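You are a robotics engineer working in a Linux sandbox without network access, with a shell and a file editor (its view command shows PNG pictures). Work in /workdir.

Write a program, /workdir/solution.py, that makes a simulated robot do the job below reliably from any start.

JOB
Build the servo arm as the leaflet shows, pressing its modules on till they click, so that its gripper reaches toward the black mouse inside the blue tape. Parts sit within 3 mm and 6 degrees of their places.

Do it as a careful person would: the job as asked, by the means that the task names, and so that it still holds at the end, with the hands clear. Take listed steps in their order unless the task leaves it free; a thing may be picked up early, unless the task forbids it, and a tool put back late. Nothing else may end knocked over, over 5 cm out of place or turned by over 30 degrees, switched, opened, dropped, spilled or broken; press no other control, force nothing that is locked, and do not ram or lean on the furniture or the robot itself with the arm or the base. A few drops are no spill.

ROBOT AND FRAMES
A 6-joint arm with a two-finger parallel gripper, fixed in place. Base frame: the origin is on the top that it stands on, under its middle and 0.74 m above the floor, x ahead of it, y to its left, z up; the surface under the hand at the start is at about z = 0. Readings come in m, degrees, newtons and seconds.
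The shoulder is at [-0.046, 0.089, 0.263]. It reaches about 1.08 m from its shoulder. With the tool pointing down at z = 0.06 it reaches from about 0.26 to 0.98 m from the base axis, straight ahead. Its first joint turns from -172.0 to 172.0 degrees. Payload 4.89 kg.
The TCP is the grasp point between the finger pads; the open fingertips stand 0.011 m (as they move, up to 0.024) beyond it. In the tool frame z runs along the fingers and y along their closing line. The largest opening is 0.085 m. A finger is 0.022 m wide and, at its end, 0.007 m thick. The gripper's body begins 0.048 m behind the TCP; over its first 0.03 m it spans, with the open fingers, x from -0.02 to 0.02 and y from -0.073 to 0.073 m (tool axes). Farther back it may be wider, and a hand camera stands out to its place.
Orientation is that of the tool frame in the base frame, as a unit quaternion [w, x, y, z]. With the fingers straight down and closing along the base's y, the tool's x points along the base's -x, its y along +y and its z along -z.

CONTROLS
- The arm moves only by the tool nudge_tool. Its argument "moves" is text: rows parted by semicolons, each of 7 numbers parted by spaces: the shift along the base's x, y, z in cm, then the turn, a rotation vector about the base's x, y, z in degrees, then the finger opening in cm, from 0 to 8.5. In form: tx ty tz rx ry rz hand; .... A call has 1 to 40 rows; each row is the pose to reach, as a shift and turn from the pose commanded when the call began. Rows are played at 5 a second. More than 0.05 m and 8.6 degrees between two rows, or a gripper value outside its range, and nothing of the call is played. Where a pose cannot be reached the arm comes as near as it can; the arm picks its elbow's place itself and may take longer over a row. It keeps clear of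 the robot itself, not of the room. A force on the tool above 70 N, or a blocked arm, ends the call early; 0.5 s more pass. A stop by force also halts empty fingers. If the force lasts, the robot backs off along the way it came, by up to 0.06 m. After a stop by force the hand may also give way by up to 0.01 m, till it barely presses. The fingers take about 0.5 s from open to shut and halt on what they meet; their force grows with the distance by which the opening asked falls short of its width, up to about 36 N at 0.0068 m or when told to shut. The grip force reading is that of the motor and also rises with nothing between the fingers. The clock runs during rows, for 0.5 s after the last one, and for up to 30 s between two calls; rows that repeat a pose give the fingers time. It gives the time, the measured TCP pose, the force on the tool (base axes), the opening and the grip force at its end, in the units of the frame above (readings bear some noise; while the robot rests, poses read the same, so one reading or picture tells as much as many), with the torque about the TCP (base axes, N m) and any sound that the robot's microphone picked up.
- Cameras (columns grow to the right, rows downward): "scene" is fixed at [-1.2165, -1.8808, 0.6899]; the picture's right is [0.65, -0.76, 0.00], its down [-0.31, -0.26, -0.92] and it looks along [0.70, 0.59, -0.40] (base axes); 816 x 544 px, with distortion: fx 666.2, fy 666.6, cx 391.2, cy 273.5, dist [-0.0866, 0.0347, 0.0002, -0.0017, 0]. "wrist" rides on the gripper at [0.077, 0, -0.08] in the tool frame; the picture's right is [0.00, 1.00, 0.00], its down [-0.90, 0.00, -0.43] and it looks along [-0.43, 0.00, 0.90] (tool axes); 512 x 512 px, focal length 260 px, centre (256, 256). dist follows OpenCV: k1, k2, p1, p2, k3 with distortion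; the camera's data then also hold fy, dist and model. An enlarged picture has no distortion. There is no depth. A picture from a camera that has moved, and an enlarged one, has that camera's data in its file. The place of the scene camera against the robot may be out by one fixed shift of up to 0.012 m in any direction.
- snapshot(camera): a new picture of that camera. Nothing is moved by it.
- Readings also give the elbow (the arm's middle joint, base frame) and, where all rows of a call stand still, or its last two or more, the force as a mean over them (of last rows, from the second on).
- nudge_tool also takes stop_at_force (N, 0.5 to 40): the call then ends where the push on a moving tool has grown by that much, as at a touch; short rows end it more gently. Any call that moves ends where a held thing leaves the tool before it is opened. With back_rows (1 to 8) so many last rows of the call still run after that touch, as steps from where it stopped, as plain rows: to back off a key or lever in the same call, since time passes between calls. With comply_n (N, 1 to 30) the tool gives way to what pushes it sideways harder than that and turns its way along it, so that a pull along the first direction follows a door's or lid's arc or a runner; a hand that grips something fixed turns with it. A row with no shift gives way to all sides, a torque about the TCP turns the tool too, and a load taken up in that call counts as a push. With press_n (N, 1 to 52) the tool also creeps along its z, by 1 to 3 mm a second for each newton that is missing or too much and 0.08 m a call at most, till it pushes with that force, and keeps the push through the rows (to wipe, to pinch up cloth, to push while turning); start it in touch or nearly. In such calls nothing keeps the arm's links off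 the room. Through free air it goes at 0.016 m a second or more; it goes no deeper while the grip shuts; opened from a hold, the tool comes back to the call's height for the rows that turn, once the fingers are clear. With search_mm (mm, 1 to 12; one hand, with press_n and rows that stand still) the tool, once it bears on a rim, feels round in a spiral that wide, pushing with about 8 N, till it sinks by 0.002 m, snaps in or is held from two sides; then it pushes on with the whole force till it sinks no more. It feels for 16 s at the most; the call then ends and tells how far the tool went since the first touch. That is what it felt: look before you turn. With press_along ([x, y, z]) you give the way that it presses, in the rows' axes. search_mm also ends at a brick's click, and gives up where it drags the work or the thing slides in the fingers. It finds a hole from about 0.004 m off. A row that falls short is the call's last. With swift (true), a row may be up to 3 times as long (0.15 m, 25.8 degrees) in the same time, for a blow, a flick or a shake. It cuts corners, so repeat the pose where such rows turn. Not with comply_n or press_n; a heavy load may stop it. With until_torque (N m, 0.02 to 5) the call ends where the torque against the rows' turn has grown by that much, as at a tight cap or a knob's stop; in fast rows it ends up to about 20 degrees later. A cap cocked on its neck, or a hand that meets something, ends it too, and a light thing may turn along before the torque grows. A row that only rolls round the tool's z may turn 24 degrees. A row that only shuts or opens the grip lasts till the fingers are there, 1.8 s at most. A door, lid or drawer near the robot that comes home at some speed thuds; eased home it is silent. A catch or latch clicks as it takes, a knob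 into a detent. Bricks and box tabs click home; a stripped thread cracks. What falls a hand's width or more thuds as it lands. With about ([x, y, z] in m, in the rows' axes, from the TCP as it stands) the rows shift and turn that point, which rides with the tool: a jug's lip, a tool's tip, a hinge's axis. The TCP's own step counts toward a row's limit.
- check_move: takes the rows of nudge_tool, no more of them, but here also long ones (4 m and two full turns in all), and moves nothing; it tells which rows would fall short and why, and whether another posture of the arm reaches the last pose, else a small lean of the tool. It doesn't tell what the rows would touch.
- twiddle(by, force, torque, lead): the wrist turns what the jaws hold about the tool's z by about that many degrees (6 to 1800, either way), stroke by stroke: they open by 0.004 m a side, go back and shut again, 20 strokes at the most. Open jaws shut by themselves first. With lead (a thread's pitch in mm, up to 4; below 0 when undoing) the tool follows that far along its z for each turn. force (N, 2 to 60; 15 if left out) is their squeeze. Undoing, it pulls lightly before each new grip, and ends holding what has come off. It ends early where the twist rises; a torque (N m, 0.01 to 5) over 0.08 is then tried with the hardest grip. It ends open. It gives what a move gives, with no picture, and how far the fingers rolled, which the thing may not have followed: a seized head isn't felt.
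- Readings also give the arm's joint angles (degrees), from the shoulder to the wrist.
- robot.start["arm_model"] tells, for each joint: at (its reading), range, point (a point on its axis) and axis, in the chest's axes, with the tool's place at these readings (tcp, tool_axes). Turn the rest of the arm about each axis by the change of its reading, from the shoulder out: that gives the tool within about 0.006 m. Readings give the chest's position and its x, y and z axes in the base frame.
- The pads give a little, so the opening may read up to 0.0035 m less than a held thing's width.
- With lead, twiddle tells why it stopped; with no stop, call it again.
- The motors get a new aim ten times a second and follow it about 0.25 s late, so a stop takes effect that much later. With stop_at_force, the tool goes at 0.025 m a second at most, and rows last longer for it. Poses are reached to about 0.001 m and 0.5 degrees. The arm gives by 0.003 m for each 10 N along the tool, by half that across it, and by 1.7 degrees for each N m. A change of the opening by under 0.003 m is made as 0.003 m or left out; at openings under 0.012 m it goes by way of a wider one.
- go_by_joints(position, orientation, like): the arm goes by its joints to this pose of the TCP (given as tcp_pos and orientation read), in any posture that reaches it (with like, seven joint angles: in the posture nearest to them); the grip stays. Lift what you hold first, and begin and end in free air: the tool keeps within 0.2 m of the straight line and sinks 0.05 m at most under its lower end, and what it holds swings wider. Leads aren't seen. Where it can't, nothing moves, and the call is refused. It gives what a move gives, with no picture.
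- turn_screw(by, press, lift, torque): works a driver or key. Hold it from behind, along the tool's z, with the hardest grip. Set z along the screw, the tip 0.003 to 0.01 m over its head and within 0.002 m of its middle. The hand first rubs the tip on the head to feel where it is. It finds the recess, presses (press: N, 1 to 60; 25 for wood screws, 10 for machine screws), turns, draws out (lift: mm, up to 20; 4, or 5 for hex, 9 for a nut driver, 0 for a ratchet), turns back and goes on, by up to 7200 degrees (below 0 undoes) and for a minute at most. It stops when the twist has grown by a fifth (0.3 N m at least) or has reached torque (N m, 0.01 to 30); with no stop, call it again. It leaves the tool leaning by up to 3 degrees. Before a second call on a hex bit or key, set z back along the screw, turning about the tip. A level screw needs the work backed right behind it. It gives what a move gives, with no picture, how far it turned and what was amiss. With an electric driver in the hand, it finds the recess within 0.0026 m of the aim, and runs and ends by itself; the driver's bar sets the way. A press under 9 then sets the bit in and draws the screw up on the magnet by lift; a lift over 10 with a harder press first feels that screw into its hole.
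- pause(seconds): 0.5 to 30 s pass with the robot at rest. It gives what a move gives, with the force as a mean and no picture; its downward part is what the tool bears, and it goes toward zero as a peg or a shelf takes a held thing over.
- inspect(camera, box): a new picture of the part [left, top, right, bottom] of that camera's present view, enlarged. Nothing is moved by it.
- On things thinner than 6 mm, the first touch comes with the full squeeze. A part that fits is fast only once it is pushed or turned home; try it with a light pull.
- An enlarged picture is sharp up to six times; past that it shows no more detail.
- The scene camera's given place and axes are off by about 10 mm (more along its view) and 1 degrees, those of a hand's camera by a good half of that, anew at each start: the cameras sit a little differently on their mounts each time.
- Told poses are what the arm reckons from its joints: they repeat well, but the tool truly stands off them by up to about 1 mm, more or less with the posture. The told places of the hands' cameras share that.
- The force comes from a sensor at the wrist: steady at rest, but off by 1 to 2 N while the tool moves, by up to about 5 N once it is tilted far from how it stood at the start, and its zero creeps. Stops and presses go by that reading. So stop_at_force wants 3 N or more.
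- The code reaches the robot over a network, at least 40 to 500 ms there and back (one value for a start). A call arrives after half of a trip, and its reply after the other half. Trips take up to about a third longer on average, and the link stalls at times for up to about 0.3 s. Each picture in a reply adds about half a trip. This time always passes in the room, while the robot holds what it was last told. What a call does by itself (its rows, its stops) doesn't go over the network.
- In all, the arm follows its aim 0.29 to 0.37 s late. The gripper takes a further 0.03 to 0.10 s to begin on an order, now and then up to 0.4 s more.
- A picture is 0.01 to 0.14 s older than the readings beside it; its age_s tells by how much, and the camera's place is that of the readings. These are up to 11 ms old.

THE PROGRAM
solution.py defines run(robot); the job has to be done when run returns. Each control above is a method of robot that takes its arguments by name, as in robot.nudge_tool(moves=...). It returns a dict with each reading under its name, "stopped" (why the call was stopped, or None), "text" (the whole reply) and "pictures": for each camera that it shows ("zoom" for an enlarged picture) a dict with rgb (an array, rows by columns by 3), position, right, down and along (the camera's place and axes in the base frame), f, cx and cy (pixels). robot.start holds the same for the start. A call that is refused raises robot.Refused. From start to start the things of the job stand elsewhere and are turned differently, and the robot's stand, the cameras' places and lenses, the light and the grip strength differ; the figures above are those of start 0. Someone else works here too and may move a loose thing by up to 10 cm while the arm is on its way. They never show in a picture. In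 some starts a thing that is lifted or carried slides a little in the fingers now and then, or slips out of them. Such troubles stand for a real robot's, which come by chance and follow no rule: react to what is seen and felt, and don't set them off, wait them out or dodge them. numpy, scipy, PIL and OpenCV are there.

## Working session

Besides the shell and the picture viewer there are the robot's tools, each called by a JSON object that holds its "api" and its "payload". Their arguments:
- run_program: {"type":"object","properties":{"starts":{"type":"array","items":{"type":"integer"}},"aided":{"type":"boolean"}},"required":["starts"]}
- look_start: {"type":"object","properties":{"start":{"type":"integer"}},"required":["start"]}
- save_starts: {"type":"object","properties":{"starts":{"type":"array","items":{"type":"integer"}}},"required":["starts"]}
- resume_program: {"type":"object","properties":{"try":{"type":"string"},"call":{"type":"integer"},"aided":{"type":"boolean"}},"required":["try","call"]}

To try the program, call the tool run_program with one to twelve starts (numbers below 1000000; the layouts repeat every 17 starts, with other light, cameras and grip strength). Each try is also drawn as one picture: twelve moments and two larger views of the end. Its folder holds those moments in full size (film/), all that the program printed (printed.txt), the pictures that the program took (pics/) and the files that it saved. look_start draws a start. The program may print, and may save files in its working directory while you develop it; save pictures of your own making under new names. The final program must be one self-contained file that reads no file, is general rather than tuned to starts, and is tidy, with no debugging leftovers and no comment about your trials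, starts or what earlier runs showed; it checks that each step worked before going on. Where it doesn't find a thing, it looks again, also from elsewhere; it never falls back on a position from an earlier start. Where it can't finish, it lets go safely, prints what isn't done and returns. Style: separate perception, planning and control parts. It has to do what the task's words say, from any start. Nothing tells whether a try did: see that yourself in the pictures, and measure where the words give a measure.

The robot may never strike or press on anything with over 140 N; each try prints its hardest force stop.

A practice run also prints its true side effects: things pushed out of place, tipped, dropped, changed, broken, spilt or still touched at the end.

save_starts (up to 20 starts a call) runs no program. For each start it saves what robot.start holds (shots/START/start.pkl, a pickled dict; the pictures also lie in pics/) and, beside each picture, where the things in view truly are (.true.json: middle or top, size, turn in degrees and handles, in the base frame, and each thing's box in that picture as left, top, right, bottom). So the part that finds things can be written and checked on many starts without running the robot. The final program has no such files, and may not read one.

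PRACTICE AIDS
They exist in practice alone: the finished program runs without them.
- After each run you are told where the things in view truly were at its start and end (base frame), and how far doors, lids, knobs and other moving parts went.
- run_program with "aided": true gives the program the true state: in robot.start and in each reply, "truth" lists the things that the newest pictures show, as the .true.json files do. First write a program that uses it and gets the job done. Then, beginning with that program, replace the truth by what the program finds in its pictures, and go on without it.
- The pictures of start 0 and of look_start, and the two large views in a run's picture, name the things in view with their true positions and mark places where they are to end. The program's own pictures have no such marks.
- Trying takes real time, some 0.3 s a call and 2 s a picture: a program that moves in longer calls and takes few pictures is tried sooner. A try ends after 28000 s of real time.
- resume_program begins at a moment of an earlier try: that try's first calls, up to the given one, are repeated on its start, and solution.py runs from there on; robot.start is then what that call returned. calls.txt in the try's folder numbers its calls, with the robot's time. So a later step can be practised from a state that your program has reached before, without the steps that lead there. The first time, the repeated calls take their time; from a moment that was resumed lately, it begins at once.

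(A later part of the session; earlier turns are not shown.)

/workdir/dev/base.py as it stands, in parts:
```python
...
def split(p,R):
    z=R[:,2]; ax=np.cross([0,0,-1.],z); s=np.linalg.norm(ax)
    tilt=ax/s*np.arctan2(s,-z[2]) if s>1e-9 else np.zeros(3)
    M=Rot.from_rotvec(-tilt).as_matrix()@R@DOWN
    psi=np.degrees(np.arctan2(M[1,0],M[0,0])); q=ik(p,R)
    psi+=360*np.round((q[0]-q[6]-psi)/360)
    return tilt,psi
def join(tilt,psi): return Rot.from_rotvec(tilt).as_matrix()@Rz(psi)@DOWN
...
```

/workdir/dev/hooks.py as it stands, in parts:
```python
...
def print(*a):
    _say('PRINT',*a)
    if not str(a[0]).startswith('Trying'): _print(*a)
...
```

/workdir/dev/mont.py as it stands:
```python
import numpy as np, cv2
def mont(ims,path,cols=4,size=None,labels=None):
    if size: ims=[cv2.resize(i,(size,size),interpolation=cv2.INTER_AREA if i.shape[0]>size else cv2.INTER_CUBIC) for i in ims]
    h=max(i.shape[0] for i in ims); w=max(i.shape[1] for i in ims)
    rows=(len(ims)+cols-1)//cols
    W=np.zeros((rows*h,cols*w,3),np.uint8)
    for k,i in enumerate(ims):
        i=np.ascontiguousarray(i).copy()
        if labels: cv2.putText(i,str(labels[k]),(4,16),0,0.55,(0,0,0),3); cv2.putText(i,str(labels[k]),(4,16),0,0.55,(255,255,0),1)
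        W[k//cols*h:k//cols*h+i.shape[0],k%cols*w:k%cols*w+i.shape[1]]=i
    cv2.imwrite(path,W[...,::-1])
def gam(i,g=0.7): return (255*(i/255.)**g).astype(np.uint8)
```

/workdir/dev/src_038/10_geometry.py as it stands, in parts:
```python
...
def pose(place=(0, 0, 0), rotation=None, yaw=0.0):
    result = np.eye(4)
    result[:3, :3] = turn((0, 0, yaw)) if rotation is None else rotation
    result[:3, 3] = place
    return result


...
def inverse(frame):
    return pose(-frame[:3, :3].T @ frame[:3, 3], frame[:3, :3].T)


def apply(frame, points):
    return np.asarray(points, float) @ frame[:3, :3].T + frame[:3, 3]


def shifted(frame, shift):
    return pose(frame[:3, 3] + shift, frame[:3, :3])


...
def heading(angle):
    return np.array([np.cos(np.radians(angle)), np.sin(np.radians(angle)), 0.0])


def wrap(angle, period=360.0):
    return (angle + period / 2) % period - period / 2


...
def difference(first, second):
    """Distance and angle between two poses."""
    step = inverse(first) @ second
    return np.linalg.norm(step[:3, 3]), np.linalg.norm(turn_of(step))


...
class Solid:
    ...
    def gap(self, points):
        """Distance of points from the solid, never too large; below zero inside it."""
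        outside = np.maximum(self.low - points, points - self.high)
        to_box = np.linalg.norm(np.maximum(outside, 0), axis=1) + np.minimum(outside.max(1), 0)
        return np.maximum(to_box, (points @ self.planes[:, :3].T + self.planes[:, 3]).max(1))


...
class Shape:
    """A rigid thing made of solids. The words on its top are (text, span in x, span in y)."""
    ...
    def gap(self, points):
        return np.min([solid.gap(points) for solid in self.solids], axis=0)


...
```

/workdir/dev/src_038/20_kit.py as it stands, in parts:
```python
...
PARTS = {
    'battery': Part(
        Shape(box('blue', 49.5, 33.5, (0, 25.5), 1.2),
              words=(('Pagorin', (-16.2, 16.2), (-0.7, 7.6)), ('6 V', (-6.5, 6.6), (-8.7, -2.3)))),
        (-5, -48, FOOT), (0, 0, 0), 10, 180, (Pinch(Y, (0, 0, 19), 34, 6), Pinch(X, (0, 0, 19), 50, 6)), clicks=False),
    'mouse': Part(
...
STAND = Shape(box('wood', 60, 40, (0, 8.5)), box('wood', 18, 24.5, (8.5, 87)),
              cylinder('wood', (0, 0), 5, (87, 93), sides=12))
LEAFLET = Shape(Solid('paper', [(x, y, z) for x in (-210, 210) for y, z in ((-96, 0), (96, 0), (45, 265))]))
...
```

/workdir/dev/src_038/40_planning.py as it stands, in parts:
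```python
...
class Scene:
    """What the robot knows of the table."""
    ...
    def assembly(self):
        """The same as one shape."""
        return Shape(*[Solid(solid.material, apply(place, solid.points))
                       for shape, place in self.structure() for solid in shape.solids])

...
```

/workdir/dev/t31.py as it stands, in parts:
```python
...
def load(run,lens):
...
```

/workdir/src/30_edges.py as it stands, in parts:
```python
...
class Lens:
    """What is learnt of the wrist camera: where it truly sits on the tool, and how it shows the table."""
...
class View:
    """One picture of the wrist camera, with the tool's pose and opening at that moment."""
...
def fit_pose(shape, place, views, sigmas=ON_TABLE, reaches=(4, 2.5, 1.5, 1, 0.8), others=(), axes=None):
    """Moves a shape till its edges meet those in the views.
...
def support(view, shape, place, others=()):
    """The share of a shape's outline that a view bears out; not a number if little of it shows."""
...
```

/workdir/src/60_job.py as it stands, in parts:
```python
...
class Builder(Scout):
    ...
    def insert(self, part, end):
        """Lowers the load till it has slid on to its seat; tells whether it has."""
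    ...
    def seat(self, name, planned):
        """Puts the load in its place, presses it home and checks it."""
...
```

```bash
cd /workdir && sed -n 1,48p runs/044_start5005/log.txt | cut -c1-230; cat > dev/t33.py <<'E'
import sys,glob,pickle,collections
import numpy as np
src=''.join(open(f).read() for f in sorted(glob.glob('/workdir/src/[1-6]*.py')))
exec(src)
np.set_printoptions(suppress=True,precision=1,linewidth=200)
for f in sorted(glob.glob('/workdir/runs/0[234]*/log.pkl')):
    try: L=pickle.load(open(f,'rb'))
    except Exception as e: continue
    if not L or not L[-1].get('truth'): continue
    e=L[-1]; T=e['truth']
    if 'arm base board' not in T or len(e['state']['built'])<12: continue
    B=T['arm base board']; b=pose(np.array(B['centre'])*1000,yaw=B['yaw']); s=f'{f[14:-8]:18s} table {e["state"]["table"]:5.1f} board err {(e["state"]["board"]-b)[:2,3]}'
    for n in ('battery','mouse'):
        d=apply(inverse(b),np.array(T[n]['centre'])*1000)[:2]-PARTS[n].seat[:2]
        s+=f' {n} {d} {np.linalg.norm(d):.1f} yaw {wrap(T[n]["yaw"]-B["yaw"]):.1f}'
    print(s)
E
python dev/t33.py
```

```text
[22 40s]    calibrate [0.95 0.98 0.94 0.97 0.96 0.93] [ 583.44 -344.91   -2.21] [ -0.25   0.06 -45.14] mount [ 73.04  -1.48 -70.83] (0.5s)
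[22 40s]    calibrate [0.95 0.98 0.94 0.97 0.96 0.93] [ 583.43 -344.92   -2.25] [ -0.31   0.08 -45.18] mount [ 73.05  -1.34 -70.79] (0.3s)
[82 132s]    recognise 116 spots, missing [] (71.2s)
[82 132s] surveyed 6322
[82 132s] advance battery
[85 168s]    examine battery 1.20 [-0.49  2.4  -0.41] [-0.   -0.   -0.06] (0.2s)
[93 185s]    slide_in_hand [ 0.03 -0.05  0.4 ] [-0.01 -2.66  0.04] (0.0s)
[93 185s]    fit_mate [0.96] [-0.05  1.58  0.14] [-0.    0.    0.03] (0.0s)
[95 190s]       {'stop_at_force': 6} h 16.2 [0.07 0.27] F [ 0.3  0.4 -0.2] Tz 0.01 w 34.0 []
[96 194s]       {'stop_at_force': 5} h -0.1 [ 0.37 -0.03] F [ 0.3 -0.1  1. ] Tz 0.03 w 34.0 ['stopped in row 15: touch']
[99 198s]    examine battery 1.18 [0.18 1.45 0.16] [0.   0.   0.03] (0.1s)
[99 198s] advance mouse
[102 202s]    examine mouse 0.93 [-0.56  2.03  0.29] [-0.   -0.   -0.01] (0.2s)
[110 215s]    slide_in_hand [ 0.31 -0.11 -0.2 ] [ 0.03 -1.95  0.08] (0.1s)
[110 215s]    fit_mate [0.65] [0.38 0.73 0.31] [ 0.01  0.01 -0.01] (0.1s)
[112 221s]       {'stop_at_force': 6} h 6.1 [ 0.18 -0.24] F [ 0.   0.7 -0.6] Tz 0.0 w 51.2 []
[113 223s]       {'stop_at_force': 5} h 1.3 [ 0.28 -0.54] F [0.  0.5 0.1] Tz 0.0 w 51.2 ['stopped in row 6: touch']
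[116 227s]    examine mouse 0.91 [0.27 0.07 0.4 ] [-0.    0.   -0.66] (0.3s)
[116 227s] advance stop button
[119 235s]    examine stop button 0.97 [0.26 1.85 0.15] [-0.  0.  0.] (0.2s)
[127 249s]    fit_mate [1.] [0.43 1.3  0.22] [ 0.    0.   -0.01] (0.1s)
[129 254s]       {'stop_at_force': 6} h 16.2 [-0.26 -0.5 ] F [ 0.1  0.3 -0.1] Tz 0.01 w 30.0 []
[130 256s]       {'stop_at_force': 5} h 9.4 [ 0.04 -0.2 ] F [0.2 0.3 0.9] Tz 0.01 w 30.0 ['stopped in row 8: touch']
[131 259s]       {'press_n': 7} h 9.0 [-0.16  0.1 ] F [-1.   1.3  5.1] Tz 0.01 w 30.0 []
[132 261s]       {'press_n': 7} h 8.7 [-0.36 -0.1 ] F [-4.2  2.3  9.6] Tz 0.0 w 30.0 []
[133 264s]       {'press_n': 7} h 8.2 [-0.56  0.1 ] F [-1.4  2.   8.7] Tz -0.01 w 30.0 []
[134 266s]       {'press_n': 7} h 3.1 [-0.56  0.3 ] F [ 0.7 -0.3  0.7] Tz 0.0 w 30.0 []
[135 268s]       {'press_n': 12} h -0.4 [-0.56  0.3 ] F [-2.6  3.5 10.3] Tz 0.03 w 30.0 ['heard: snap']
[138 274s] advance controller
[141 279s]    examine controller 0.75 [-0.81  1.39  0.36] [0. 0. 0.] (0.3s)
[149 294s]    fit_mate [0.84] [-0.03  1.1   0.14] [ 0.01 -0.    0.17] (0.1s)
[151 300s]       {'stop_at_force': 6} h 15.8 [-0.36  0.06] F [0.6 0.3 0. ] Tz 0.03 w 60.0 []
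[152 302s]       {'stop_at_force': 5} h 9.7 [-0.36 -0.24] F [0.7 0.1 0.7] Tz 0.01 w 60.0 ['stopped in row 8: touch']
[153 304s]       {'press_n': 10} h 9.7 [-0.36 -0.34] F [-1.7  2.2  9.3] Tz 0.03 w 60.0 []
[154 308s]       {'press_n': 10, 'search_mm': 3} h 1.1 [0.74 1.96] F [1.8 0.1 1.8] Tz 0.07 w 60.0 ['the tool went since the first touch: [0.001, 0.0023, -0.0086]', 'stopped in row 5: it sank and bears again, or is held from two si
[155 310s]       {'press_n': 12} h 0.8 [0.74 1.96] F [-1.4  2.7 11.8] Tz 0.07 w 60.0 []
[156 313s]       {'press_n': 18} h -0.4 [0.84 1.96] F [-2.1  2.9 16.7] Tz 0.08 w 60.0 ['heard: snap']
[164 327s] advance base servo
[164 327s]    plan_remedy base servo w 20 lean 0/0 tip 0 room 9.0 from [ 796. -558.   21.] tilt 0 up [0. 0. 1.] to [ 739. -501.   22.] tilt 0 up [0. 0. 1.] (0.9s)
[167 337s]    examine base servo 0.90 [ 0.63  2.41 -0.06] [-0.   -0.    0.01] (0.3s)
[172 347s] put_down
[176 354s]       {'stop_at_force': 4}  [ 730.4 -495.6   27.6] F [0.7 0.4 0.9] Tz 0.01 w 20.0 ['stopped in row 16: touch']
[179 358s]    examine base servo 0.91 [ 0.91  0.43 -0.07] [-0.    0.   -0.19] (0.5s)
[179 358s] advance base servo
[182 365s]    examine base servo 0.92 [-0.69 -0.09 -0.2 ] [-0.01  0.01  0.08] (0.4s)
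[190 382s]    fit_mate [0.91] [0.62 1.74 0.05] [-0.   -0.    0.03] (0.1s)
[192 387s]       {'stop_at_force': 6} h 27.7 [-0.25 -0.15] F [ 0.8  0.2 -0.3] Tz 0.03 w 40.0 []
[193 389s]       {'stop_at_force': 5} h 22.0 [-0.25 -0.25] F [0.6 0.3 1.2] Tz 0.02 w 40.0 ['stopped in row 7: touch']
021_start0         table   0.7 board err [-0.2 -0.7] battery [1. 0.] 1.0 yaw 0.0 mouse [1. 0.] 1.0 yaw 0.0
021_start1         table   0.2 board err [0.1 0.1] battery [0. 0.] 0.0 yaw 0.0 mouse [0. 0.] 0.0 yaw 0.0
022_start2         table   0.6 board err [-1.1 -0.7] battery [ 0.1 -0.8] 0.8 yaw 0.0 mouse [-0.6 -0.4] 0.7 yaw 0.0
022_start3         table   0.7 board err [0.1 0.3] battery [0. 0.] 0.0 yaw 0.0 mouse [0. 0.] 0.0 yaw 0.0
022_start4         table  -0.4 board err [0.9 0.6] battery [0.1 0.6] 0.6 yaw 0.0 mouse [0.1 0.4] 0.4 yaw 0.0
022_start6         table   0.1 board err [ 0.4 -0.2] battery [0.1 0.6] 0.6 yaw 0.0 mouse [0.1 0.4] 0.4 yaw 0.0
022_start7         table   0.8 board err [ 0.4 -0.4] battery [ 0.8 -0.1] 0.8 yaw 0.0 mouse [0.1 0.4] 0.4 yaw 0.0
022_start8         table   0.3 board err [-0.2 -0. ] battery [1. 0.] 1.0 yaw 0.0 mouse [0. 0.] 0.0 yaw 0.0
023_start12        table   0.1 board err [ 0.6 -1.4] battery [1. 1.] 1.4 yaw 0.0 mouse [ 0. -1.] 1.0 yaw 1.0
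023_start13        table   0.7 board err [-0.9  0.2] battery [1. 0.] 1.0 yaw 0.0 mouse [0. 0.] 0.0 yaw 0.0
023_start14        table   0.7 board err [-0.  -0.3] battery [0. 0.] 0.0 yaw 0.0 mouse [0. 0.] 0.0 yaw 0.0
023_start15        table   0.3 board err [-0.3  0.2] battery [0. 0.] 0.0 yaw 0.0 mouse [0. 0.] 0.0 yaw -1.0
023_start16        table  -0.1 board err [-0.9  0.9] battery [0. 0.] 0.0 yaw 0.0 mouse [0. 0.] 0.0 yaw 0.0
023_start9         table  -0.2 board err [-0.7 -0.4] battery [ 0.1 -0.8] 0.8 yaw 0.0 mouse [ 0.1 -1.1] 1.1 yaw 0.0
024_start10        table   0.6 board err [ 0.1 -0.6] battery [0. 0.] 0.0 yaw 0.0 mouse [0. 0.] 0.0 yaw 0.0
024_start11        table   0.6 board err [-1.   0.1] battery [ 0.1 -0.8] 0.8 yaw 0.0 mouse [-0.6 -0.4] 0.7 yaw 0.0
024_start12        table   0.4 board err [-0.5 -0.3] battery [1. 0.] 1.0 yaw 0.0 mouse [0. 0.] 0.0 yaw 0.0
024_start5         table   0.8 board err [ 0.5 -0.5] battery [1. 0.] 1.0 yaw 0.0 mouse [0. 0.] 0.0 yaw 1.0
025_start17        table   0.5 board err [-0.4 -0. ] battery [0. 0.] 0.0 yaw 0.0 mouse [0. 0.] 0.0 yaw 0.0
025_start19        table  -0.0 board err [-0.8 -0.6] battery [ 0.8 -0.1] 0.8 yaw 0.0 mouse [ 0.9 -0.4] 0.9 yaw -1.0
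025_start21        table  -0.4 board err [-0.4 -0.3] battery [0.1 0.6] 0.6 yaw 0.0 mouse [ 0.9 -0.4] 0.9 yaw 0.0
026_start23        table   0.4 board err [0.4 0.6] battery [0.1 0.6] 0.6 yaw 1.0 mouse [0.1 0.4] 0.4 yaw 0.0
026_start25        table   1.3 board err [0.7 0.3] battery [1. 0.] 1.0 yaw 0.0 mouse [0. 0.] 0.0 yaw 0.0
026_start28        table   0.4 board err [0.1 0.2] battery [0.1 0.6] 0.6 yaw 0.0 mouse [0.1 0.4] 0.4 yaw 0.0
036_start30        table   0.5 board err [-0.2  1. ] battery [0. 0.] 0.0 yaw 0.0 mouse [0. 0.] 0.0 yaw 0.0
036_start40        table   0.3 board err [-0. -0.] battery [ 0.8 -0.1] 0.8 yaw 0.0 mouse [0.1 0.4] 0.4 yaw 0.0
037_start40        table   0.2 board err [-0.2 -0.1] battery [ 0.8 -0.1] 0.8 yaw 0.0 mouse [1.6 0.4] 1.6 yaw 0.0
039_start5000      table  -0.4 board err [0.1 0.1] battery [-0.7 -0.1] 0.7 yaw 0.0 mouse [-0.6 -0.4] 0.7 yaw 0.0
044_start5005      table  -2.2 board err [ 0.4 -0.9] battery [0.1 0.6] 0.6 yaw 0.0 mouse [1.6 0.4] 1.6 yaw -1.0
```

```bash
cd /workdir && grep -E "advance|examine|fit_mate|search|snap|fit_spin|slide" runs/044_start5005/log.txt | sed -n 18,200p | cut -c1-170; grep -h "calibrate" runs/0[23]*/log.txt | cut -c1-140 | awk -F'] \\[' '{print $2 "] [" $3}' | cut -c1-60
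```

```text
[154 308s]       {'press_n': 10, 'search_mm': 3} h 1.1 [0.74 1.96] F [1.8 0.1 1.8] Tz 0.07 w 60.0 ['the tool went since the first touch: [0.001, 0.0023, -0.0086]', 'stopp
[156 313s]       {'press_n': 18} h -0.4 [0.84 1.96] F [-2.1  2.9 16.7] Tz 0.08 w 60.0 ['heard: snap']
[164 327s] advance base servo
[167 337s]    examine base servo 0.90 [ 0.63  2.41 -0.06] [-0.   -0.    0.01] (0.3s)
[179 358s]    examine base servo 0.91 [ 0.91  0.43 -0.07] [-0.    0.   -0.19] (0.5s)
[179 358s] advance base servo
[182 365s]    examine base servo 0.92 [-0.69 -0.09 -0.2 ] [-0.01  0.01  0.08] (0.4s)
[190 382s]    fit_mate [0.91] [0.62 1.74 0.05] [-0.   -0.    0.03] (0.1s)
[195 398s]       {'press_n': 10, 'search_mm': 3} h 1.5 [-1.05  0.45] F [-0.5  0.5  2.7] Tz 0.01 w 40.0 ['the tool went since the first touch: [-0.0012, 0.0007, -0.0205]',
[197 402s]       {'press_n': 18} h -0.0 [-0.65  0.35] F [-1.8  3.2 16.8] Tz 0.01 w 40.0 ['heard: snap']
[205 416s] advance turntable
[208 420s]    examine turntable 0.96 [ 0.89  2.07 -0.12] [-0.01  0.    0.  ] (0.2s)
[216 434s]    fit_mate [0.9] [0.27 1.12 0.04] [-0.   -0.    0.07] (0.1s)
[221 447s]       {'press_n': 10, 'search_mm': 3} h 0.9 [-0.31  0.94] F [0.5 0.5 1.7] Tz 0.01 w 56.0 ['the tool went since the first touch: [-0.0003, 0.0004, -0.0058]', 's
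[224 454s]       {'press_n': 22} h -0.7 [-0.01  0.94] F [-5.3  4.9 22. ] Tz -0.03 w 56.0 ['heard: snap']
[232 468s] advance shoulder servo
[235 477s]    examine shoulder servo 0.83 [0.9  2.91 0.  ] [-0.   -0.01 -0.27] (0.5s)
[238 482s]    examine shoulder servo 0.86 [ 0.02 -0.13 -0.04] [-0.   -0.    0.09] (0.5s)
[250 505s]    examine shoulder servo 0.84 [ 0.7  -0.24 -0.03] [-0.    0.    0.32] (0.7s)
[250 505s] advance shoulder servo
[254 517s]    examine shoulder servo 0.85 [-0.26 -1.16  0.02] [-0.01  0.01  0.22] (0.4s)
[262 533s]    fit_mate [1.] [ 0.    1.11 -0.01] [-0.01  0.   -0.  ] (0.2s)
[267 546s]       {'press_n': 10, 'search_mm': 3} h 1.3 [-0.43  1.74] F [0.6 0.8 1.7] Tz 0.02 w 42.0 ['the tool went since the first touch: [-0.0006, 0.0012, -0.0073]', 's
[270 552s]       {'press_n': 22} h 0.4 [-0.13  1.64] F [-3.8  4.8 20.3] Tz 0.01 w 42.0 ['heard: snap']
[279 569s] advance upper arm link
[282 573s]    examine elbow servo 0.87 [ 0.59  2.11 -0.31] [-0.01  0.    0.31] (0.3s)
[294 596s]    examine elbow servo 0.88 [-0.61 -2.1   0.02] [-0.01  0.01  0.06] (0.3s)
[297 602s]    examine forearm 0.79 [-0.19  2.17  0.15] [-0.    0.    0.02] (0.2s)
[309 628s]    examine forearm 0.72 [ 0.87 -0.02  0.27] [-0.02 -0.   -0.07] (0.3s)
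[313 642s]    examine counterweight 0.89 [ 1.98  3.6  -0.13] [-0.   -0.   -0.59] (0.1s)
[316 646s]    examine counterweight 0.94 [ 0.06 -0.11 -0.15] [-0.  -0.  -0.2] (0.1s)
[328 667s]    examine counterweight 1.12 [ 0.16 -0.11 -0.15] [-0.   -0.    0.98] (0.1s)
[331 678s]    examine upper arm link 0.94 [ 0.09  1.78 -0.12] [-0.02  0.    0.11] (0.2s)
[343 700s]    examine upper arm link 0.92 [ 0.81 -1.04 -0.17] [-0.02  0.01  0.92] (0.2s)
[343 700s] advance upper arm link
[346 704s]    examine upper arm link 0.95 [-0.23 -0.23 -0.24] [-0.02  0.01 -0.37] (0.3s)
[354 718s]    fit_mate [0.93] [0.29 1.03 0.03] [-0.   -0.    0.01] (0.1s)
[361 735s]       {'press_n': 22} h -0.2 [0.21 0.79] F [-5.6  9.1 21. ] Tz 0.02 w 32.0 ['heard: snap']
[370 751s] advance elbow servo
[373 757s]    examine elbow servo 0.84 [-0.01 -0.3  -0.17] [-0.    0.01 -0.15] (0.4s)
[381 774s]    fit_mate [0.99] [ 0.33  1.33 -0.03] [-0.  0. -0.] (0.1s)
[386 787s]       {'press_n': 18} h -0.0 [0.05 0.51] F [-2.8  3.5 16.5] Tz 0.03 w 42.0 ['heard: snap']
[395 803s] advance forearm
[398 811s]    examine forearm 0.88 [-0.1  -0.07  0.02] [-0.01 -0.    0.02] (0.3s)
[406 828s]    fit_mate [0.8] [ 0.41  0.97 -0.02] [-0.    0.    0.02] (0.1s)
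[413 846s]       {'press_n': 26} h -0.1 [ 0.65 -0.05] F [-2.4  3.9 26.3] Tz 0.06 w 28.0 ['heard: snap']
[422 862s] advance counterweight
[425 868s]    examine counterweight 0.89 [-0.93  0.05 -0.14] [ 0.   -0.   -0.44] (0.2s)
[433 883s]    fit_mate [0.99] [0.74 1.28 0.03] [-0.    0.    0.01] (0.1s)
[438 896s]       {'press_n': 18} h -0.5 [ 1.1  -0.31] F [ 0.3  0.4 15.8] Tz 0.03 w 28.0 ['heard: snap']
[447 913s] advance wrist servo
[450 918s]    examine wrist servo 0.93 [-0.88  1.47  0.24] [-0.01  0.   -0.17] (0.2s)
[461 936s]    fit_mate [0.86] [0.31 0.31 0.  ] [-0. -0.  0.] (0.1s)
[466 950s]       {'press_n': 22} h -1.6 [-0.44  0.26] F [-6.6  7.4 21.5] Tz 0.02 w 28.0 ['heard: snap']
[474 964s] advance gripper
[477 969s]    examine gripper 0.89 [0.25 1.81 0.1 ] [-0.01  0.01  0.13] (0.2s)
[488 987s]    fit_mate [0.93] [-0.59  0.17  0.01] [-0.    0.    0.02] (0.1s)
[493 1000s]       {'press_n': 18} h -2.8 [-0.46  1.22] F [-6.5  8.  17.4] Tz 0.05 w 22.7 ['heard: snap']
[501 1015s] advance camera
[504 1020s]    examine camera 0.95 [ 0.41  1.8  -0.01] [-0.    0.    0.22] (0.2s)
[512 1034s]    fit_mate [0.9] [-0.96  1.05 -0.04] [-0.   -0.    0.09] (0.3s)
[517 1047s]       {'press_n': 18} h -2.0 [-0.08  0.35] F [-2.7  3.6 14.9] Tz 0.06 w 24.0 ['heard: snap']
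[531 1070s]    examine battery 1.06 [ 0.17 -0.24 -0.06] [ 0.    0.   -0.29] (0.3s)
[537 1082s]    examine mouse 0.83 [ 0.14 -0.64  0.26] [ 0.    0.   -0.76] (0.8s)
654.78 169.31   0.72] [-0.07  0.01 -0.12] mount [ 77.96  -3.
605.08 220.09   0.25] [-0.06  0.1  -0.31] mount [ 88.4    3.
 582.85 -343.76    1.13] [ -0.12   0.02 -45.16] mount [ 74.5
655.24 270.17   0.21] [-0.05 -0.02 -0.23] mount [ 75.65   0.
 582.89 -343.69    0.64] [ -0.12   0.02 -45.09] mount [ 74.7
655.14 270.34   0.66] [-0.03  0.04 -0.25] mount [ 75.48   0.
 583.88 -272.39   -0.39] [ -0.01   0.02 -45.18] mount [ 76.3
 654.42 -272.23    0.1 ] [ -0.02   0.07 -45.07] mount [ 74.0
 583.41 -343.41    0.79] [ -0.09   0.04 -45.27] mount [ 83.1
604.76 269.98   0.33] [-0.07  0.09 -0.15] mount [ 80.66   1.
 653.02 -342.91    0.65] [ -0.12   0.11 -45.05] mount [ 78.3
654.61 269.63   0.14] [-0.1   0.05 -0.03] mount [ 80.41   2.
554.09 270.22   0.71] [-0.09  0.1  -0.04] mount [ 81.91   4.
604.95 269.73   0.74] [-0.07  0.05 -0.24] mount [ 72.36  10.
554.69 270.21   0.25] [-0.    0.08 -0.24] mount [ 75.38   2.
604.05 220.94  -0.12] [-0.07  0.17 -0.04] mount [ 75.86  -2.
 583.29 -343.37   -0.18] [ -0.14   0.03 -45.14] mount [ 79.1
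555.09 219.43   0.58] [-0.11  0.01 -0.14] mount [ 75.02  -0.
 653.05 -342.87    0.55] [ -0.12   0.12 -45.25] mount [ 78.4
654.48 269.74   0.41] [-0.1   0.09 -0.04] mount [ 80.29   2.
655.46 269.5    0.84] [-0.12 -0.03 -0.18] mount [ 75.89   2.
654.65 169.96   0.5 ] [-0.06  0.04 -0.06] mount [ 84.75  -0.
 583.25 -343.57   -0.02] [ -0.04   0.03 -45.25] mount [ 78.2
 582.61 -272.31   -0.38] [ -0.15   0.09 -45.2 ] mount [ 82.9
 654.44 -272.33    0.56] [ -0.04   0.04 -45.03] mount [ 74.3
 654.42 -272.35    0.44] [ -0.05   0.06 -45.12] mount [ 74.1
605.74 270.31   1.32] [-0.02 -0.04 -0.29] mount [ 71.8    3.
 654.1  -342.84    0.38] [ -0.     0.04 -45.38] mount [ 68.9
604.88 220.15   0.45] [-0.07  0.08 -0.02] mount [ 70.02   8.
604.9  220.03   0.68] [-0.1   0.08 -0.2 ] mount [ 69.92   8.
554.78 271.02   0.49] [ 0.02  0.04 -0.21] mount [ 74.55  -1.
 653.98 -272.04    0.28] [ -0.03   0.09 -45.21] mount [ 76.2
 653.85 -272.11    0.22] [ -0.06   0.1  -45.09] mount [ 76.3
 584.1  -342.86   -0.4 ] [ -0.05  -0.   -45.08] mount [ 87.2
```

```bash
cd /workdir && cat dev/lib.py | head -60; cat > dev/t34.py <<'E'
import sys,glob,pickle,collections,os
import numpy as np
src=''.join(open(f).read() for f in sorted(glob.glob('/workdir/src/[1-6]*.py')))
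exec(src)
np.set_printoptions(suppress=True,precision=2,linewidth=200)
def mkview(e):
    lens=Lens(); lens.mount=e['state']['mount']; lens.table=e['state']['colour']
    return View(dict(rgb=cv2.imdecode(e['jpg'],1),f=e['f'],cx=e['c'][0],cy=e['c'][1]),e['tool'],e['w'],lens)
def mkscene(st):
    return Scene(st['table'],st['board'],st['wall'],st['ground'],dict(st['loose']),dict(st['built']),[(LEAFLET if k=='L' else STAND,p) for k,p in st['fix']])
def cases(pattern):
    for f in sorted(glob.glob(pattern)):
        try: L=pickle.load(open(f,'rb'))
        except Exception: continue
        for i,e in enumerate(L):
            if e['tag']=='bring' and e['up']=='aim_at' and not (i+1<len(L) and L[i+1]['tag']=='bring' and L[i+1]['up']=='aim_at' and L[i+1]['call']-e['call']<5):
                yield f[14:-8],e
def fm(assembly, board, point, view, others,sig,reaches):
    near = [solid for solid in assembly.solids if solid.gap(np.array([point]))[0] < 55]
    far = [solid for solid in assembly.solids if solid not in near]
    others = others + [(Shape(*far), board)] if far else others
    return fit_pose(Shape(*near), board, [view], (sig, sig, 0.15, 0.02, 0.02, 0.1), reaches, others)
if __name__=='__main__':
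    for run,e in cases('/workdir/runs/044*/log.pkl'):
        st=e['state']; sc=mkscene(st); v=mkview(e); name=st['load'][0]; part=PARTS[name]
        pt=apply(pose(part.seat),part.mate); oth=[(part.shape,v.tool@st['load'][2])]; s=f'{run} {name:15s}'
        for sig,re_ in ((1,(2,1.5,1,.8)),(3,(2,1.5,1,.8)),(3,(4,3,2,1.5,1,.8)),(3,(6,4,3,2,1.5,1,.8))):
            r=fm(sc.assembly(),sc.board,pt,v,oth,sig,re_); s+=f' | {r.support[0]:.2f} {(r.place-sc.board)[:2,3]}'
        print(s)
E
python dev/t34.py
```

```text
import glob,pickle,sys,json,re
import numpy as np,cv2
sys.path.insert(0,'/workdir/dev')
from mont import *
exec(''.join(open(f).read() for f in sorted(glob.glob('/workdir/src/[1-6]*.py'))))
np.set_printoptions(suppress=True,precision=2,linewidth=200)
NAMES={'arm battery':'battery','black mouse':'mouse','servo controller':'controller','red stop button':'stop button','blue elbow servo':'elbow servo','forearm tube':'forearm','small gripper':'gripper','white camera':'camera'}
def load(run):
    L=pickle.load(open(f'/workdir/runs/{run}/log.pkl','rb')); lens=Lens()
    for l in L:
        if l['tag']=='mount': lens.mount=l['mount']
    for l in L:
        if 'rgb' in l: l['v']=View(dict(rgb=l['rgb'],f=l['f'],cx=l['c'][0],cy=l['c'][1]),l['tool'],l['w'],lens)
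    return L,lens
def wire(v,things,img=None,col=(0,255,0),k=1):
    im=cv2.resize(v.rgb if img is None else img,None,fx=k,fy=k,interpolation=cv2.INTER_CUBIC) if img is None else img
    for sh,T in things:
        for s in sh.solids:
            for e in s.edges:
                P=apply(T,e)
                if (apply(inverse(v.frame),P)[:,2]<5).any(): continue
                p=(v.pixels(P)+.5)*k-.5; cv2.line(im,tuple((p[0]*16).astype(int)),tuple((p[1]*16).astype(int)),col,1,cv2.LINE_AA,4)
    return im
def dots(v,sh,T,others=(),k=1,img=None,col=(0,255,0)):
    im=cv2.resize(v.rgb,None,fx=k,fy=k,interpolation=cv2.INTER_CUBIC) if img is None else img
    o=outline(v,sh,T,others)
    for p in (o.pixels+.5)*k-.5: cv2.circle(im,tuple((p*16).astype(int)),14,col,-1,cv2.LINE_AA,4)
    return im
def start_of(s): return pickle.load(open(f'/workdir/shots/{s}/start.pkl','rb'))
def layout(s):
    out={}; on=False
    for line in open('/workdir/layouts.txt'):
        m=re.match(r'== start (\d+)',line)
        if not line.startswith('    '): on=bool(m) and int(m.group(1))==s; continue
        m=re.match(r'\s+(.+?)\s+(\[.*?\]) (\[.*?\]) (\S+)',line)
        if on and m: out[NAMES.get(m.group(1),m.group(1))]=(np.array(json.loads(m.group(2)))*1000,np.array(json.loads(m.group(3)))*1000,float(m.group(4)))
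    return out
def tpose(o,shape): return pose((o[0][0],o[0][1],0),yaw=o[2])@pose((-shape.middle[0],-shape.middle[1],0))
def truth_of(L):
    T=[l for l in L if l['tag']=='truth'][0]['truth']
    sh=lambda n: PARTS[n].shape if n in PARTS else STAND if 'stand' in n else LEAFLET if 'leaflet' in n else BOARD if 'base board' in n else None
    return {n:tpose((np.array(o['centre'])*1000,0,o['yaw']),sh(n)) for n,o in T.items() if sh(n)}
def show(f):
    f=np.moveaxis(f,0,-1)
    return np.hstack([np.clip(128+np.dstack([f[...,1]*.8-f[...,2]*.4,f[...,2]*.8,-f[...,1]*.8-f[...,2]*.4])*127-f[...,:1]*128,0,255),np.clip(128+127*np.dstack([f[...,3],f[...,4],-f[...,3]]),0,255)]).astype(np.uint8)
def load2(run):
    L=pickle.load(open(f'/workdir/runs/{run}/log.pkl','rb')); lens=Lens()
    st=[l for l in L if l['tag']=='scene']; st=(st[0] if st else L[-1])['state']; lens.mount=st['mount']; lens.table=st['colour']
    for l in L:
        if 'jpg' in l: l['v']=View(dict(rgb=cv2.imdecode(l['jpg'],1),f=l['f'],cx=l['c'][0],cy=l['c'][1]),l['tool'],l['w'],lens)
    return L,lens
def scene_of(st,clutter=None):
    s=Scene(st['table'],st['board'],st['wall'],st['ground'],dict(st['loose']),dict(st['built']),[(LEAFLET if k=='L' else STAND,p) for k,p in st['fix']])
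    if clutter is not None: s.clutter=clutter
    return s
def tp(l,n):
    o=l['truth'][n]; sh=PARTS[n].shape if n in PARTS else BOARD
    return pose((o['centre'][0]*1000,o['centre'][1]*1000,o['centre'][2]*1000-sh.middle[2]),yaw=o['yaw'])@pose((-sh.middle[0],-sh.middle[1],0))
044_start5005 battery         | 0.96 [-0.05  1.58] | 0.96 [-0.05  1.59] | 0.96 [-0.05  1.59] | 0.96 [-0.05  1.59]
044_start5005 mouse           | 0.65 [0.38 0.74] | 0.66 [0.39 0.75] | 0.98 [-0.49  1.64] | 0.98 [-0.49  1.64]
044_start5005 stop button     | 1.00 [0.43 1.29] | 1.00 [0.45 1.32] | 1.00 [0.45 1.32] | 1.00 [0.45 1.32]
044_start5005 controller      | 0.83 [-0.03  1.09] | 0.83 [-0.03  1.1 ] | 0.94 [1.12 2.06] | 0.94 [1.12 2.06]
044_start5005 base servo      | 0.91 [0.62 1.74] | 0.93 [0.68 1.83] | 0.93 [0.68 1.83] | 0.93 [0.68 1.83]
044_start5005 turntable       | 0.91 [0.27 1.12] | 0.91 [0.28 1.13] | 0.91 [0.28 1.13] | 0.91 [0.28 1.13]
044_start5005 shoulder servo  | 1.00 [-0.    1.11] | 1.00 [-0.    1.12] | 1.00 [-0.    1.12] | 1.00 [-0.    1.12]
044_start5005 upper arm link  | 0.93 [0.29 1.02] | 0.93 [0.29 1.03] | 0.93 [0.29 1.03] | 0.93 [0.29 1.03]
044_start5005 elbow servo     | 0.99 [0.33 1.33] | 0.99 [0.33 1.34] | 0.99 [0.33 1.34] | 0.99 [0.33 1.34]
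044_start5005 forearm         | 0.82 [0.36 1.  ] | 0.82 [0.34 1.02] | 0.82 [0.34 1.02] | 0.82 [0.34 1.02]
044_start5005 counterweight   | 0.99 [0.74 1.28] | 0.99 [0.75 1.3 ] | 0.99 [0.75 1.3 ] | 0.99 [0.75 1.3 ]
044_start5005 wrist servo     | 0.86 [0.31 0.31] | 0.86 [0.32 0.32] | 0.86 [0.32 0.32] | 0.86 [ 1.06 -0.41]
044_start5005 gripper         | 0.93 [-0.59  0.17] | 0.93 [-0.6   0.17] | 0.93 [-0.6   0.17] | 0.93 [-0.6   0.17]
044_start5005 camera          | 0.91 [-0.96  1.05] | 0.90 [-0.98  1.07] | 0.91 [-0.98  1.07] | 0.90 [-0.98  1.07]
```

```bash
cd /workdir && cat > dev/t35.py <<'E'
import sys,time
sys.path.insert(0,'/workdir/dev')
from t34 import *
from multiprocessing import Pool
def job(a):
    run,e=a
    st=e['state']; sc=mkscene(st); v=mkview(e); name=st['load'][0]; part=PARTS[name]; A=sc.assembly()
    pt=apply(pose(part.seat),part.mate); oth=[(part.shape,v.tool@st['load'][2])]
    N=(2,1.5,1,.8); W=(4,3,2,1.5,1,.8)
    rng=np.random.default_rng(e['call'])
    ref=max([fm(A,sc.board,pt,v,oth,1,N),fm(A,sc.board,pt,v,oth,3,W)],key=lambda r:r.support[0]-0.01*difference(r.place,sc.board)[0])
    out=[]
    for d in (0,2,3.5):
        b=shifted(sc.board,d*heading(rng.uniform(0,360)))
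        n=fm(A,b,pt,v,oth,1,N); w=fm(A,b,pt,v,oth,3,W); w2=fm(A,b,pt,v,oth,3,(6,4,3,2,1.5,1,.8))
        ms=[fm(A,shifted(b,3*heading(a)),pt,v,oth,2,(2.5,2,1.5,1,.8)) for a in range(0,360,60)]
        key=lambda r:np.nan_to_num(r.support[0])-0.01*difference(r.place,b)[0]
        res=[n,w,max([n,w],key=key),max([n,w,w2],key=key),max([n]+ms,key=key)]
        out.append([(difference(r.place,ref.place)[0],r.support[0]) for r in res])
    return run,name,ref.support[0],(ref.place-sc.board)[:2,3],np.array(out)
if __name__=='__main__':
    cv2.setNumThreads(1)
    C=list(cases('/workdir/runs/0[234]*/log.pkl'))[::2]; print(len(C))
    with Pool(2) as p: R=p.map(job,C,4)
    pickle.dump(R,open('/workdir/dev/t35.pkl','wb'))
    O=np.array([r[4] for r in R])
    for i,d in enumerate((0,2,3.5)): print(d,'share >0.7mm off:',(O[:,i,:,0]>0.7).mean(0),' >1.5:',(O[:,i,:,0]>1.5).mean(0))
    for r in R:
        if (r[4][:,4,0]>0.7).any(): print(r[0],r[1],round(r[2],2),r[3],r[4][:,4].tolist() and r[4][:,4].ravel())
    by=collections.defaultdict(list)
    for r in R: by[r[1]].append(r[2])
    for n,v in by.items(): print(n,np.nanpercentile(v,[0,10,50]))
E
OMP_NUM_THREADS=1 OPENBLAS_NUM_THREADS=1 timeout 570 python dev/t35.py
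```

```text
258
0 share >0.7mm off: [0.01 0.01 0.   0.07 0.1 ]  >1.5: [0.   0.   0.   0.04 0.08]
2 share >0.7mm off: [0.29 0.07 0.07 0.08 0.1 ]  >1.5: [0.21 0.03 0.05 0.05 0.07]
3.5 share >0.7mm off: [0.82 0.23 0.24 0.14 0.1 ]  >1.5: [0.8  0.21 0.21 0.1  0.07]
022_start4 wrist servo 0.8 [-0.13 -0.13] [1.52 0.97 1.5  0.96 1.58 0.97]
022_start4 camera 0.98 [-0.99  0.93] [0.   0.98 0.03 0.98 3.6  0.74]
022_start6 wrist servo 0.94 [-0.28 -0.28] [2.9  1.   0.97 0.89 1.36 1.  ]
022_start7 wrist servo 0.79 [-0.13 -0.13] [2.05 0.93 1.9  0.96 1.88 0.95]
022_start8 forearm 0.69 [0.47 0.05] [2.38 0.72 0.02 0.68 2.42 0.7 ]
022_start8 wrist servo 0.83 [-0.   -0.23] [1.75 0.97 1.75 0.97 1.79 0.97]
023_start12 forearm 0.63 [-1.57  1.43] [2.26 0.74 2.28 0.72 2.28 0.72]
023_start13 wrist servo 0.85 [ 0.   -0.03] [2.03 0.93 2.09 0.96 2.02 0.93]
023_start14 wrist servo 0.82 [-0.   -0.02] [1.89 0.97 1.88 0.97 1.83 0.97]
023_start15 wrist servo 0.86 [-0.   -0.47] [1.42 0.93 1.41 0.93 1.42 0.93]
023_start16 wrist servo 0.91 [1.46 0.18] [3.66 0.94 3.84 1.   0.54 0.93]
023_start9 forearm 0.72 [ 0.56 -0.05] [2.1  0.79 0.01 0.72 2.13 0.75]
023_start9 wrist servo 0.86 [-0.16 -0.16] [1.7  0.93 1.49 0.9  1.49 0.86]
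024_start10 wrist servo 0.79 [ 0.   -0.08] [1.3  0.93 1.83 0.9  1.34 0.93]
024_start11 wrist servo 0.7 [-0.08 -0.08] [1.91 0.86 1.92 0.86 1.94 0.86]
024_start11 camera 0.86 [-0.13  0.97] [1.31 0.9  0.06 0.91 0.07 0.92]
024_start12 wrist servo 0.86 [0.   0.19] [1.36 0.93 1.36 0.93 3.   0.92]
024_start5 wrist servo 0.85 [0.   0.23] [1.78 0.96 1.71 0.96 1.59 0.95]
025_start19 wrist servo 0.83 [-0.06 -0.06] [1.75 0.88 0.77 0.88 1.15 0.83]
025_start21 wrist servo 0.85 [0.42 0.42] [1.5  0.86 1.57 0.86 1.53 0.86]
026_start23 wrist servo 0.81 [-0.17 -0.16] [1.95 0.94 1.8  1.   2.32 0.95]
026_start25 wrist servo 0.97 [ 0.15 -0.06] [2.85 1.   2.86 1.   0.32 1.  ]
026_start28 wrist servo 0.83 [-0.49 -0.48] [1.24 1.   1.17 1.   1.17 1.  ]
031_start254321 stop button 0.53 [ 1.4  -1.43] [4.79 1.   4.75 1.   0.54 0.52]
036_start30 wrist servo 0.88 [-0.  -0.3] [1.6  0.96 1.4  1.   2.95 0.92]
036_start30 gripper 0.78 [-0.09 -0.67] [2.28 0.88 2.27 0.88 1.62 0.82]
036_start40 wrist servo 0.8 [-0.23 -0.22] [1.61 1.   1.5  1.   1.42 0.91]
036_start40 gripper 0.96 [-0.48 -0.33] [0.   0.96 1.77 0.97 0.01 0.96]
037_start40 forearm 0.78 [ 0.26 -0.3 ] [0.01 0.78 2.04 0.8  0.03 0.76]
037_start40 wrist servo 0.91 [ 1.3  -0.91] [0.43 0.93 0.43 0.93 3.96 1.  ]
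037_start40 gripper 0.96 [0.01 0.17] [0.   0.96 0.01 0.96 2.31 0.97]
battery [0.95 0.95 0.96]
stop button [0.53 0.99 1.  ]
base servo [0.93 0.93 0.95]
shoulder servo [0.99 1.   1.  ]
elbow servo [0.89 0.94 1.  ]
counterweight [0.78 0.81 0.97]
gripper [0.78 0.79 0.95]
mouse [0.91 0.98 0.99]
wrist servo [0.7  0.79 0.85]
camera [0.86 0.89 0.98]
controller [0.96 0.97 1.  ]
turntable [0.79 0.8  0.86]
upper arm link [0.73 0.8  0.88]
forearm [0.63 0.7  0.78]
```

```bash
cd /workdir && python - <<'E'
import pickle,numpy as np,collections
np.set_printoptions(suppress=True,precision=2,linewidth=200)
R=pickle.load(open('dev/t35.pkl','rb')); by=collections.defaultdict(list)
for r in R: by[r[1]].append(r[4])
for n,v in by.items():
    O=np.array(v); print(f'{n:15s}',len(v),*[(O[:,i,:4,0]>0.7).mean(0) for i in range(3)])
E
cat > solution.py <<'E'
def run(robot):
    def show(r): print(r['tcp_pos'],r['ft_force'],r['width'],r['grip_force'],r['stopped'],[l for l in r['text'].split('\n') if 'stop' in l])
    r=robot.nudge_tool(moves='; '.join(['0 0 0 0 0 0 0']*4),stop_at_force=15); show(r)
    r=robot.nudge_tool(moves='; '.join(['0 0 0.15 0 0 0 7']*3)); show(r)
    r=robot.nudge_tool(moves='; '.join(['0 0 0 0 0 0 0']*4),stop_at_force=15); show(r)
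E
```

```text
battery         11 [0. 0. 0. 0.] [0.36 0.   0.   0.  ] [1.   0.18 0.18 0.  ]
stop button     16 [0.   0.   0.   0.06] [0.25 0.   0.   0.06] [0.81 0.   0.   0.  ]
base servo      12 [0. 0. 0. 0.] [0. 0. 0. 0.] [0.58 0.   0.   0.  ]
shoulder servo  12 [0. 0. 0. 0.] [0.08 0.   0.   0.  ] [0.33 0.   0.   0.  ]
elbow servo     16 [0. 0. 0. 0.] [0.12 0.   0.   0.  ] [0.69 0.19 0.19 0.  ]
counterweight   20 [0. 0. 0. 0.] [0.3 0.  0.  0. ] [0.6 0.  0.  0. ]
gripper         10 [0. 0. 0. 0.] [0.5 0.  0.1 0.1] [1.  0.3 0.4 0.3]
mouse           25 [0. 0. 0. 0.] [0.68 0.   0.   0.  ] [1.   0.4  0.4  0.04]
wrist servo     22 [0.   0.09 0.   0.73] [0.82 0.77 0.77 0.82] [0.95 0.95 0.95 0.95]
camera          22 [0.05 0.   0.   0.  ] [0.41 0.   0.   0.  ] [0.86 0.18 0.18 0.05]
controller      23 [0.04 0.   0.   0.  ] [0.17 0.04 0.04 0.04] [0.91 0.22 0.22 0.17]
turntable       23 [0. 0. 0. 0.] [0. 0. 0. 0.] [0.87 0.   0.   0.  ]
upper arm link  23 [0. 0. 0. 0.] [0.26 0.   0.   0.  ] [1.   0.17 0.17 0.09]
forearm         23 [0. 0. 0. 0.] [0. 0. 0. 0.] [0.65 0.35 0.35 0.13]
```

{"api": "resume_program", "payload": {"try": "038_start5000", "call": 156, "aided": true}}

```text
start 5000: the program ran to its end; ended at 276 s after 3 calls; force stops 1, the hardest at 70 N; side effects: arm controller is still touched; picture: runs/045_start5000/film.png
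truly, at the start (base frame, m): arm battery middle [0.288, -0.382, 0.013], turned -113.0 degrees; black mouse middle [0.663, -0.21, 0.016], turned -55.0 degrees; servo controller middle [0.374, -0.022, 0.012], turned 142.0 degrees; red stop button middle [0.554, -0.119, 0.013], turned -94.0 degrees; base servo middle [0.942, -0.436, 0.024], turned -115.0 degrees; turntable middle [0.7, -0.742, 0.012], turned 93.0 degrees; shoulder servo middle [0.8, -0.545, 0.024], turned 101.0 degrees; upper arm link middle [0.742, -0.59, 0.039], turned 149.0 degrees; blue elbow servo middle [0.696, -0.526, 0.024], turned 74.0 degrees; forearm tube middle [0.919, -0.573, 0.013], turned 32.0 degrees; counterweight middle [0.527, -0.546, 0.008], turned 154.0 degrees; wrist servo middle [0.459, -0.149, 0.033], turned -79.0 degrees; small gripper middle [0.348, -0.431, 0.06], turned 91.0 degrees; white camera middle [0.494, 0.003, 0.013], turned 40.0 degrees; wooden gripper stand middle [0.332, -0.17, 0.047], turned -45.0 degrees; arm base board middle [0.583, -0.343, 0.019], turned -45.0 degrees
truly, at the end (base frame, m): arm battery middle [0.546, -0.373, 0.029], turned -45.0 degrees; black mouse middle [0.547, -0.257, 0.03], turned -45.0 degrees; servo controller middle [0.374, -0.022, 0.012], turned 142.0 degrees; red stop button middle [0.489, -0.317, 0.03], turned -137.0 degrees; base servo middle [0.942, -0.436, 0.024], turned -115.0 degrees; turntable middle [0.7, -0.742, 0.012], turned 93.0 degrees; shoulder servo middle [0.8, -0.545, 0.024], turned 101.0 degrees; upper arm link middle [0.742, -0.59, 0.039], turned 149.0 degrees; blue elbow servo middle [0.696, -0.526, 0.024], turned 74.0 degrees; forearm tube middle [0.919, -0.573, 0.013], turned 32.0 degrees; counterweight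 middle [0.527, -0.546, 0.008], turned 154.0 degrees; wrist servo middle [0.459, -0.149, 0.033], turned -79.0 degrees; small gripper middle [0.348, -0.431, 0.06], turned 91.0 degrees; white camera middle [0.494, 0.003, 0.013], turned 40.0 degrees; green terminal block middle [0.32, 0.041, 0.011], turned -45.0 degrees; round buzzer middle [0.283, 0.007, 0.009], turned -45.0 degrees
[0.3746, -0.0219, 0.0194] [0.5, 0.1, 0.2] 0.0601 23.4 stopped in row 1: the force on the tool passed its limit at 70 N (the readings are from after the stop); the commanded pose is now the measured one ['stops so far: 1, the hardest at 70 N', 'stopped in row 1: the force on the tool passed its limit at 70 N (the readings are from after the stop); the commanded pose is now the measured one']
[0.3746, -0.0219, 0.02] [-0.1, 0.2, 0.2] 0.0698 0.0 None ['stops so far: 1, the hardest at 70 N']
[0.3745, -0.0219, 0.0201] [-0.5, 0.1, 0.0] 0.0601 42.7 None ['stops so far: 1, the hardest at 70 N']
```

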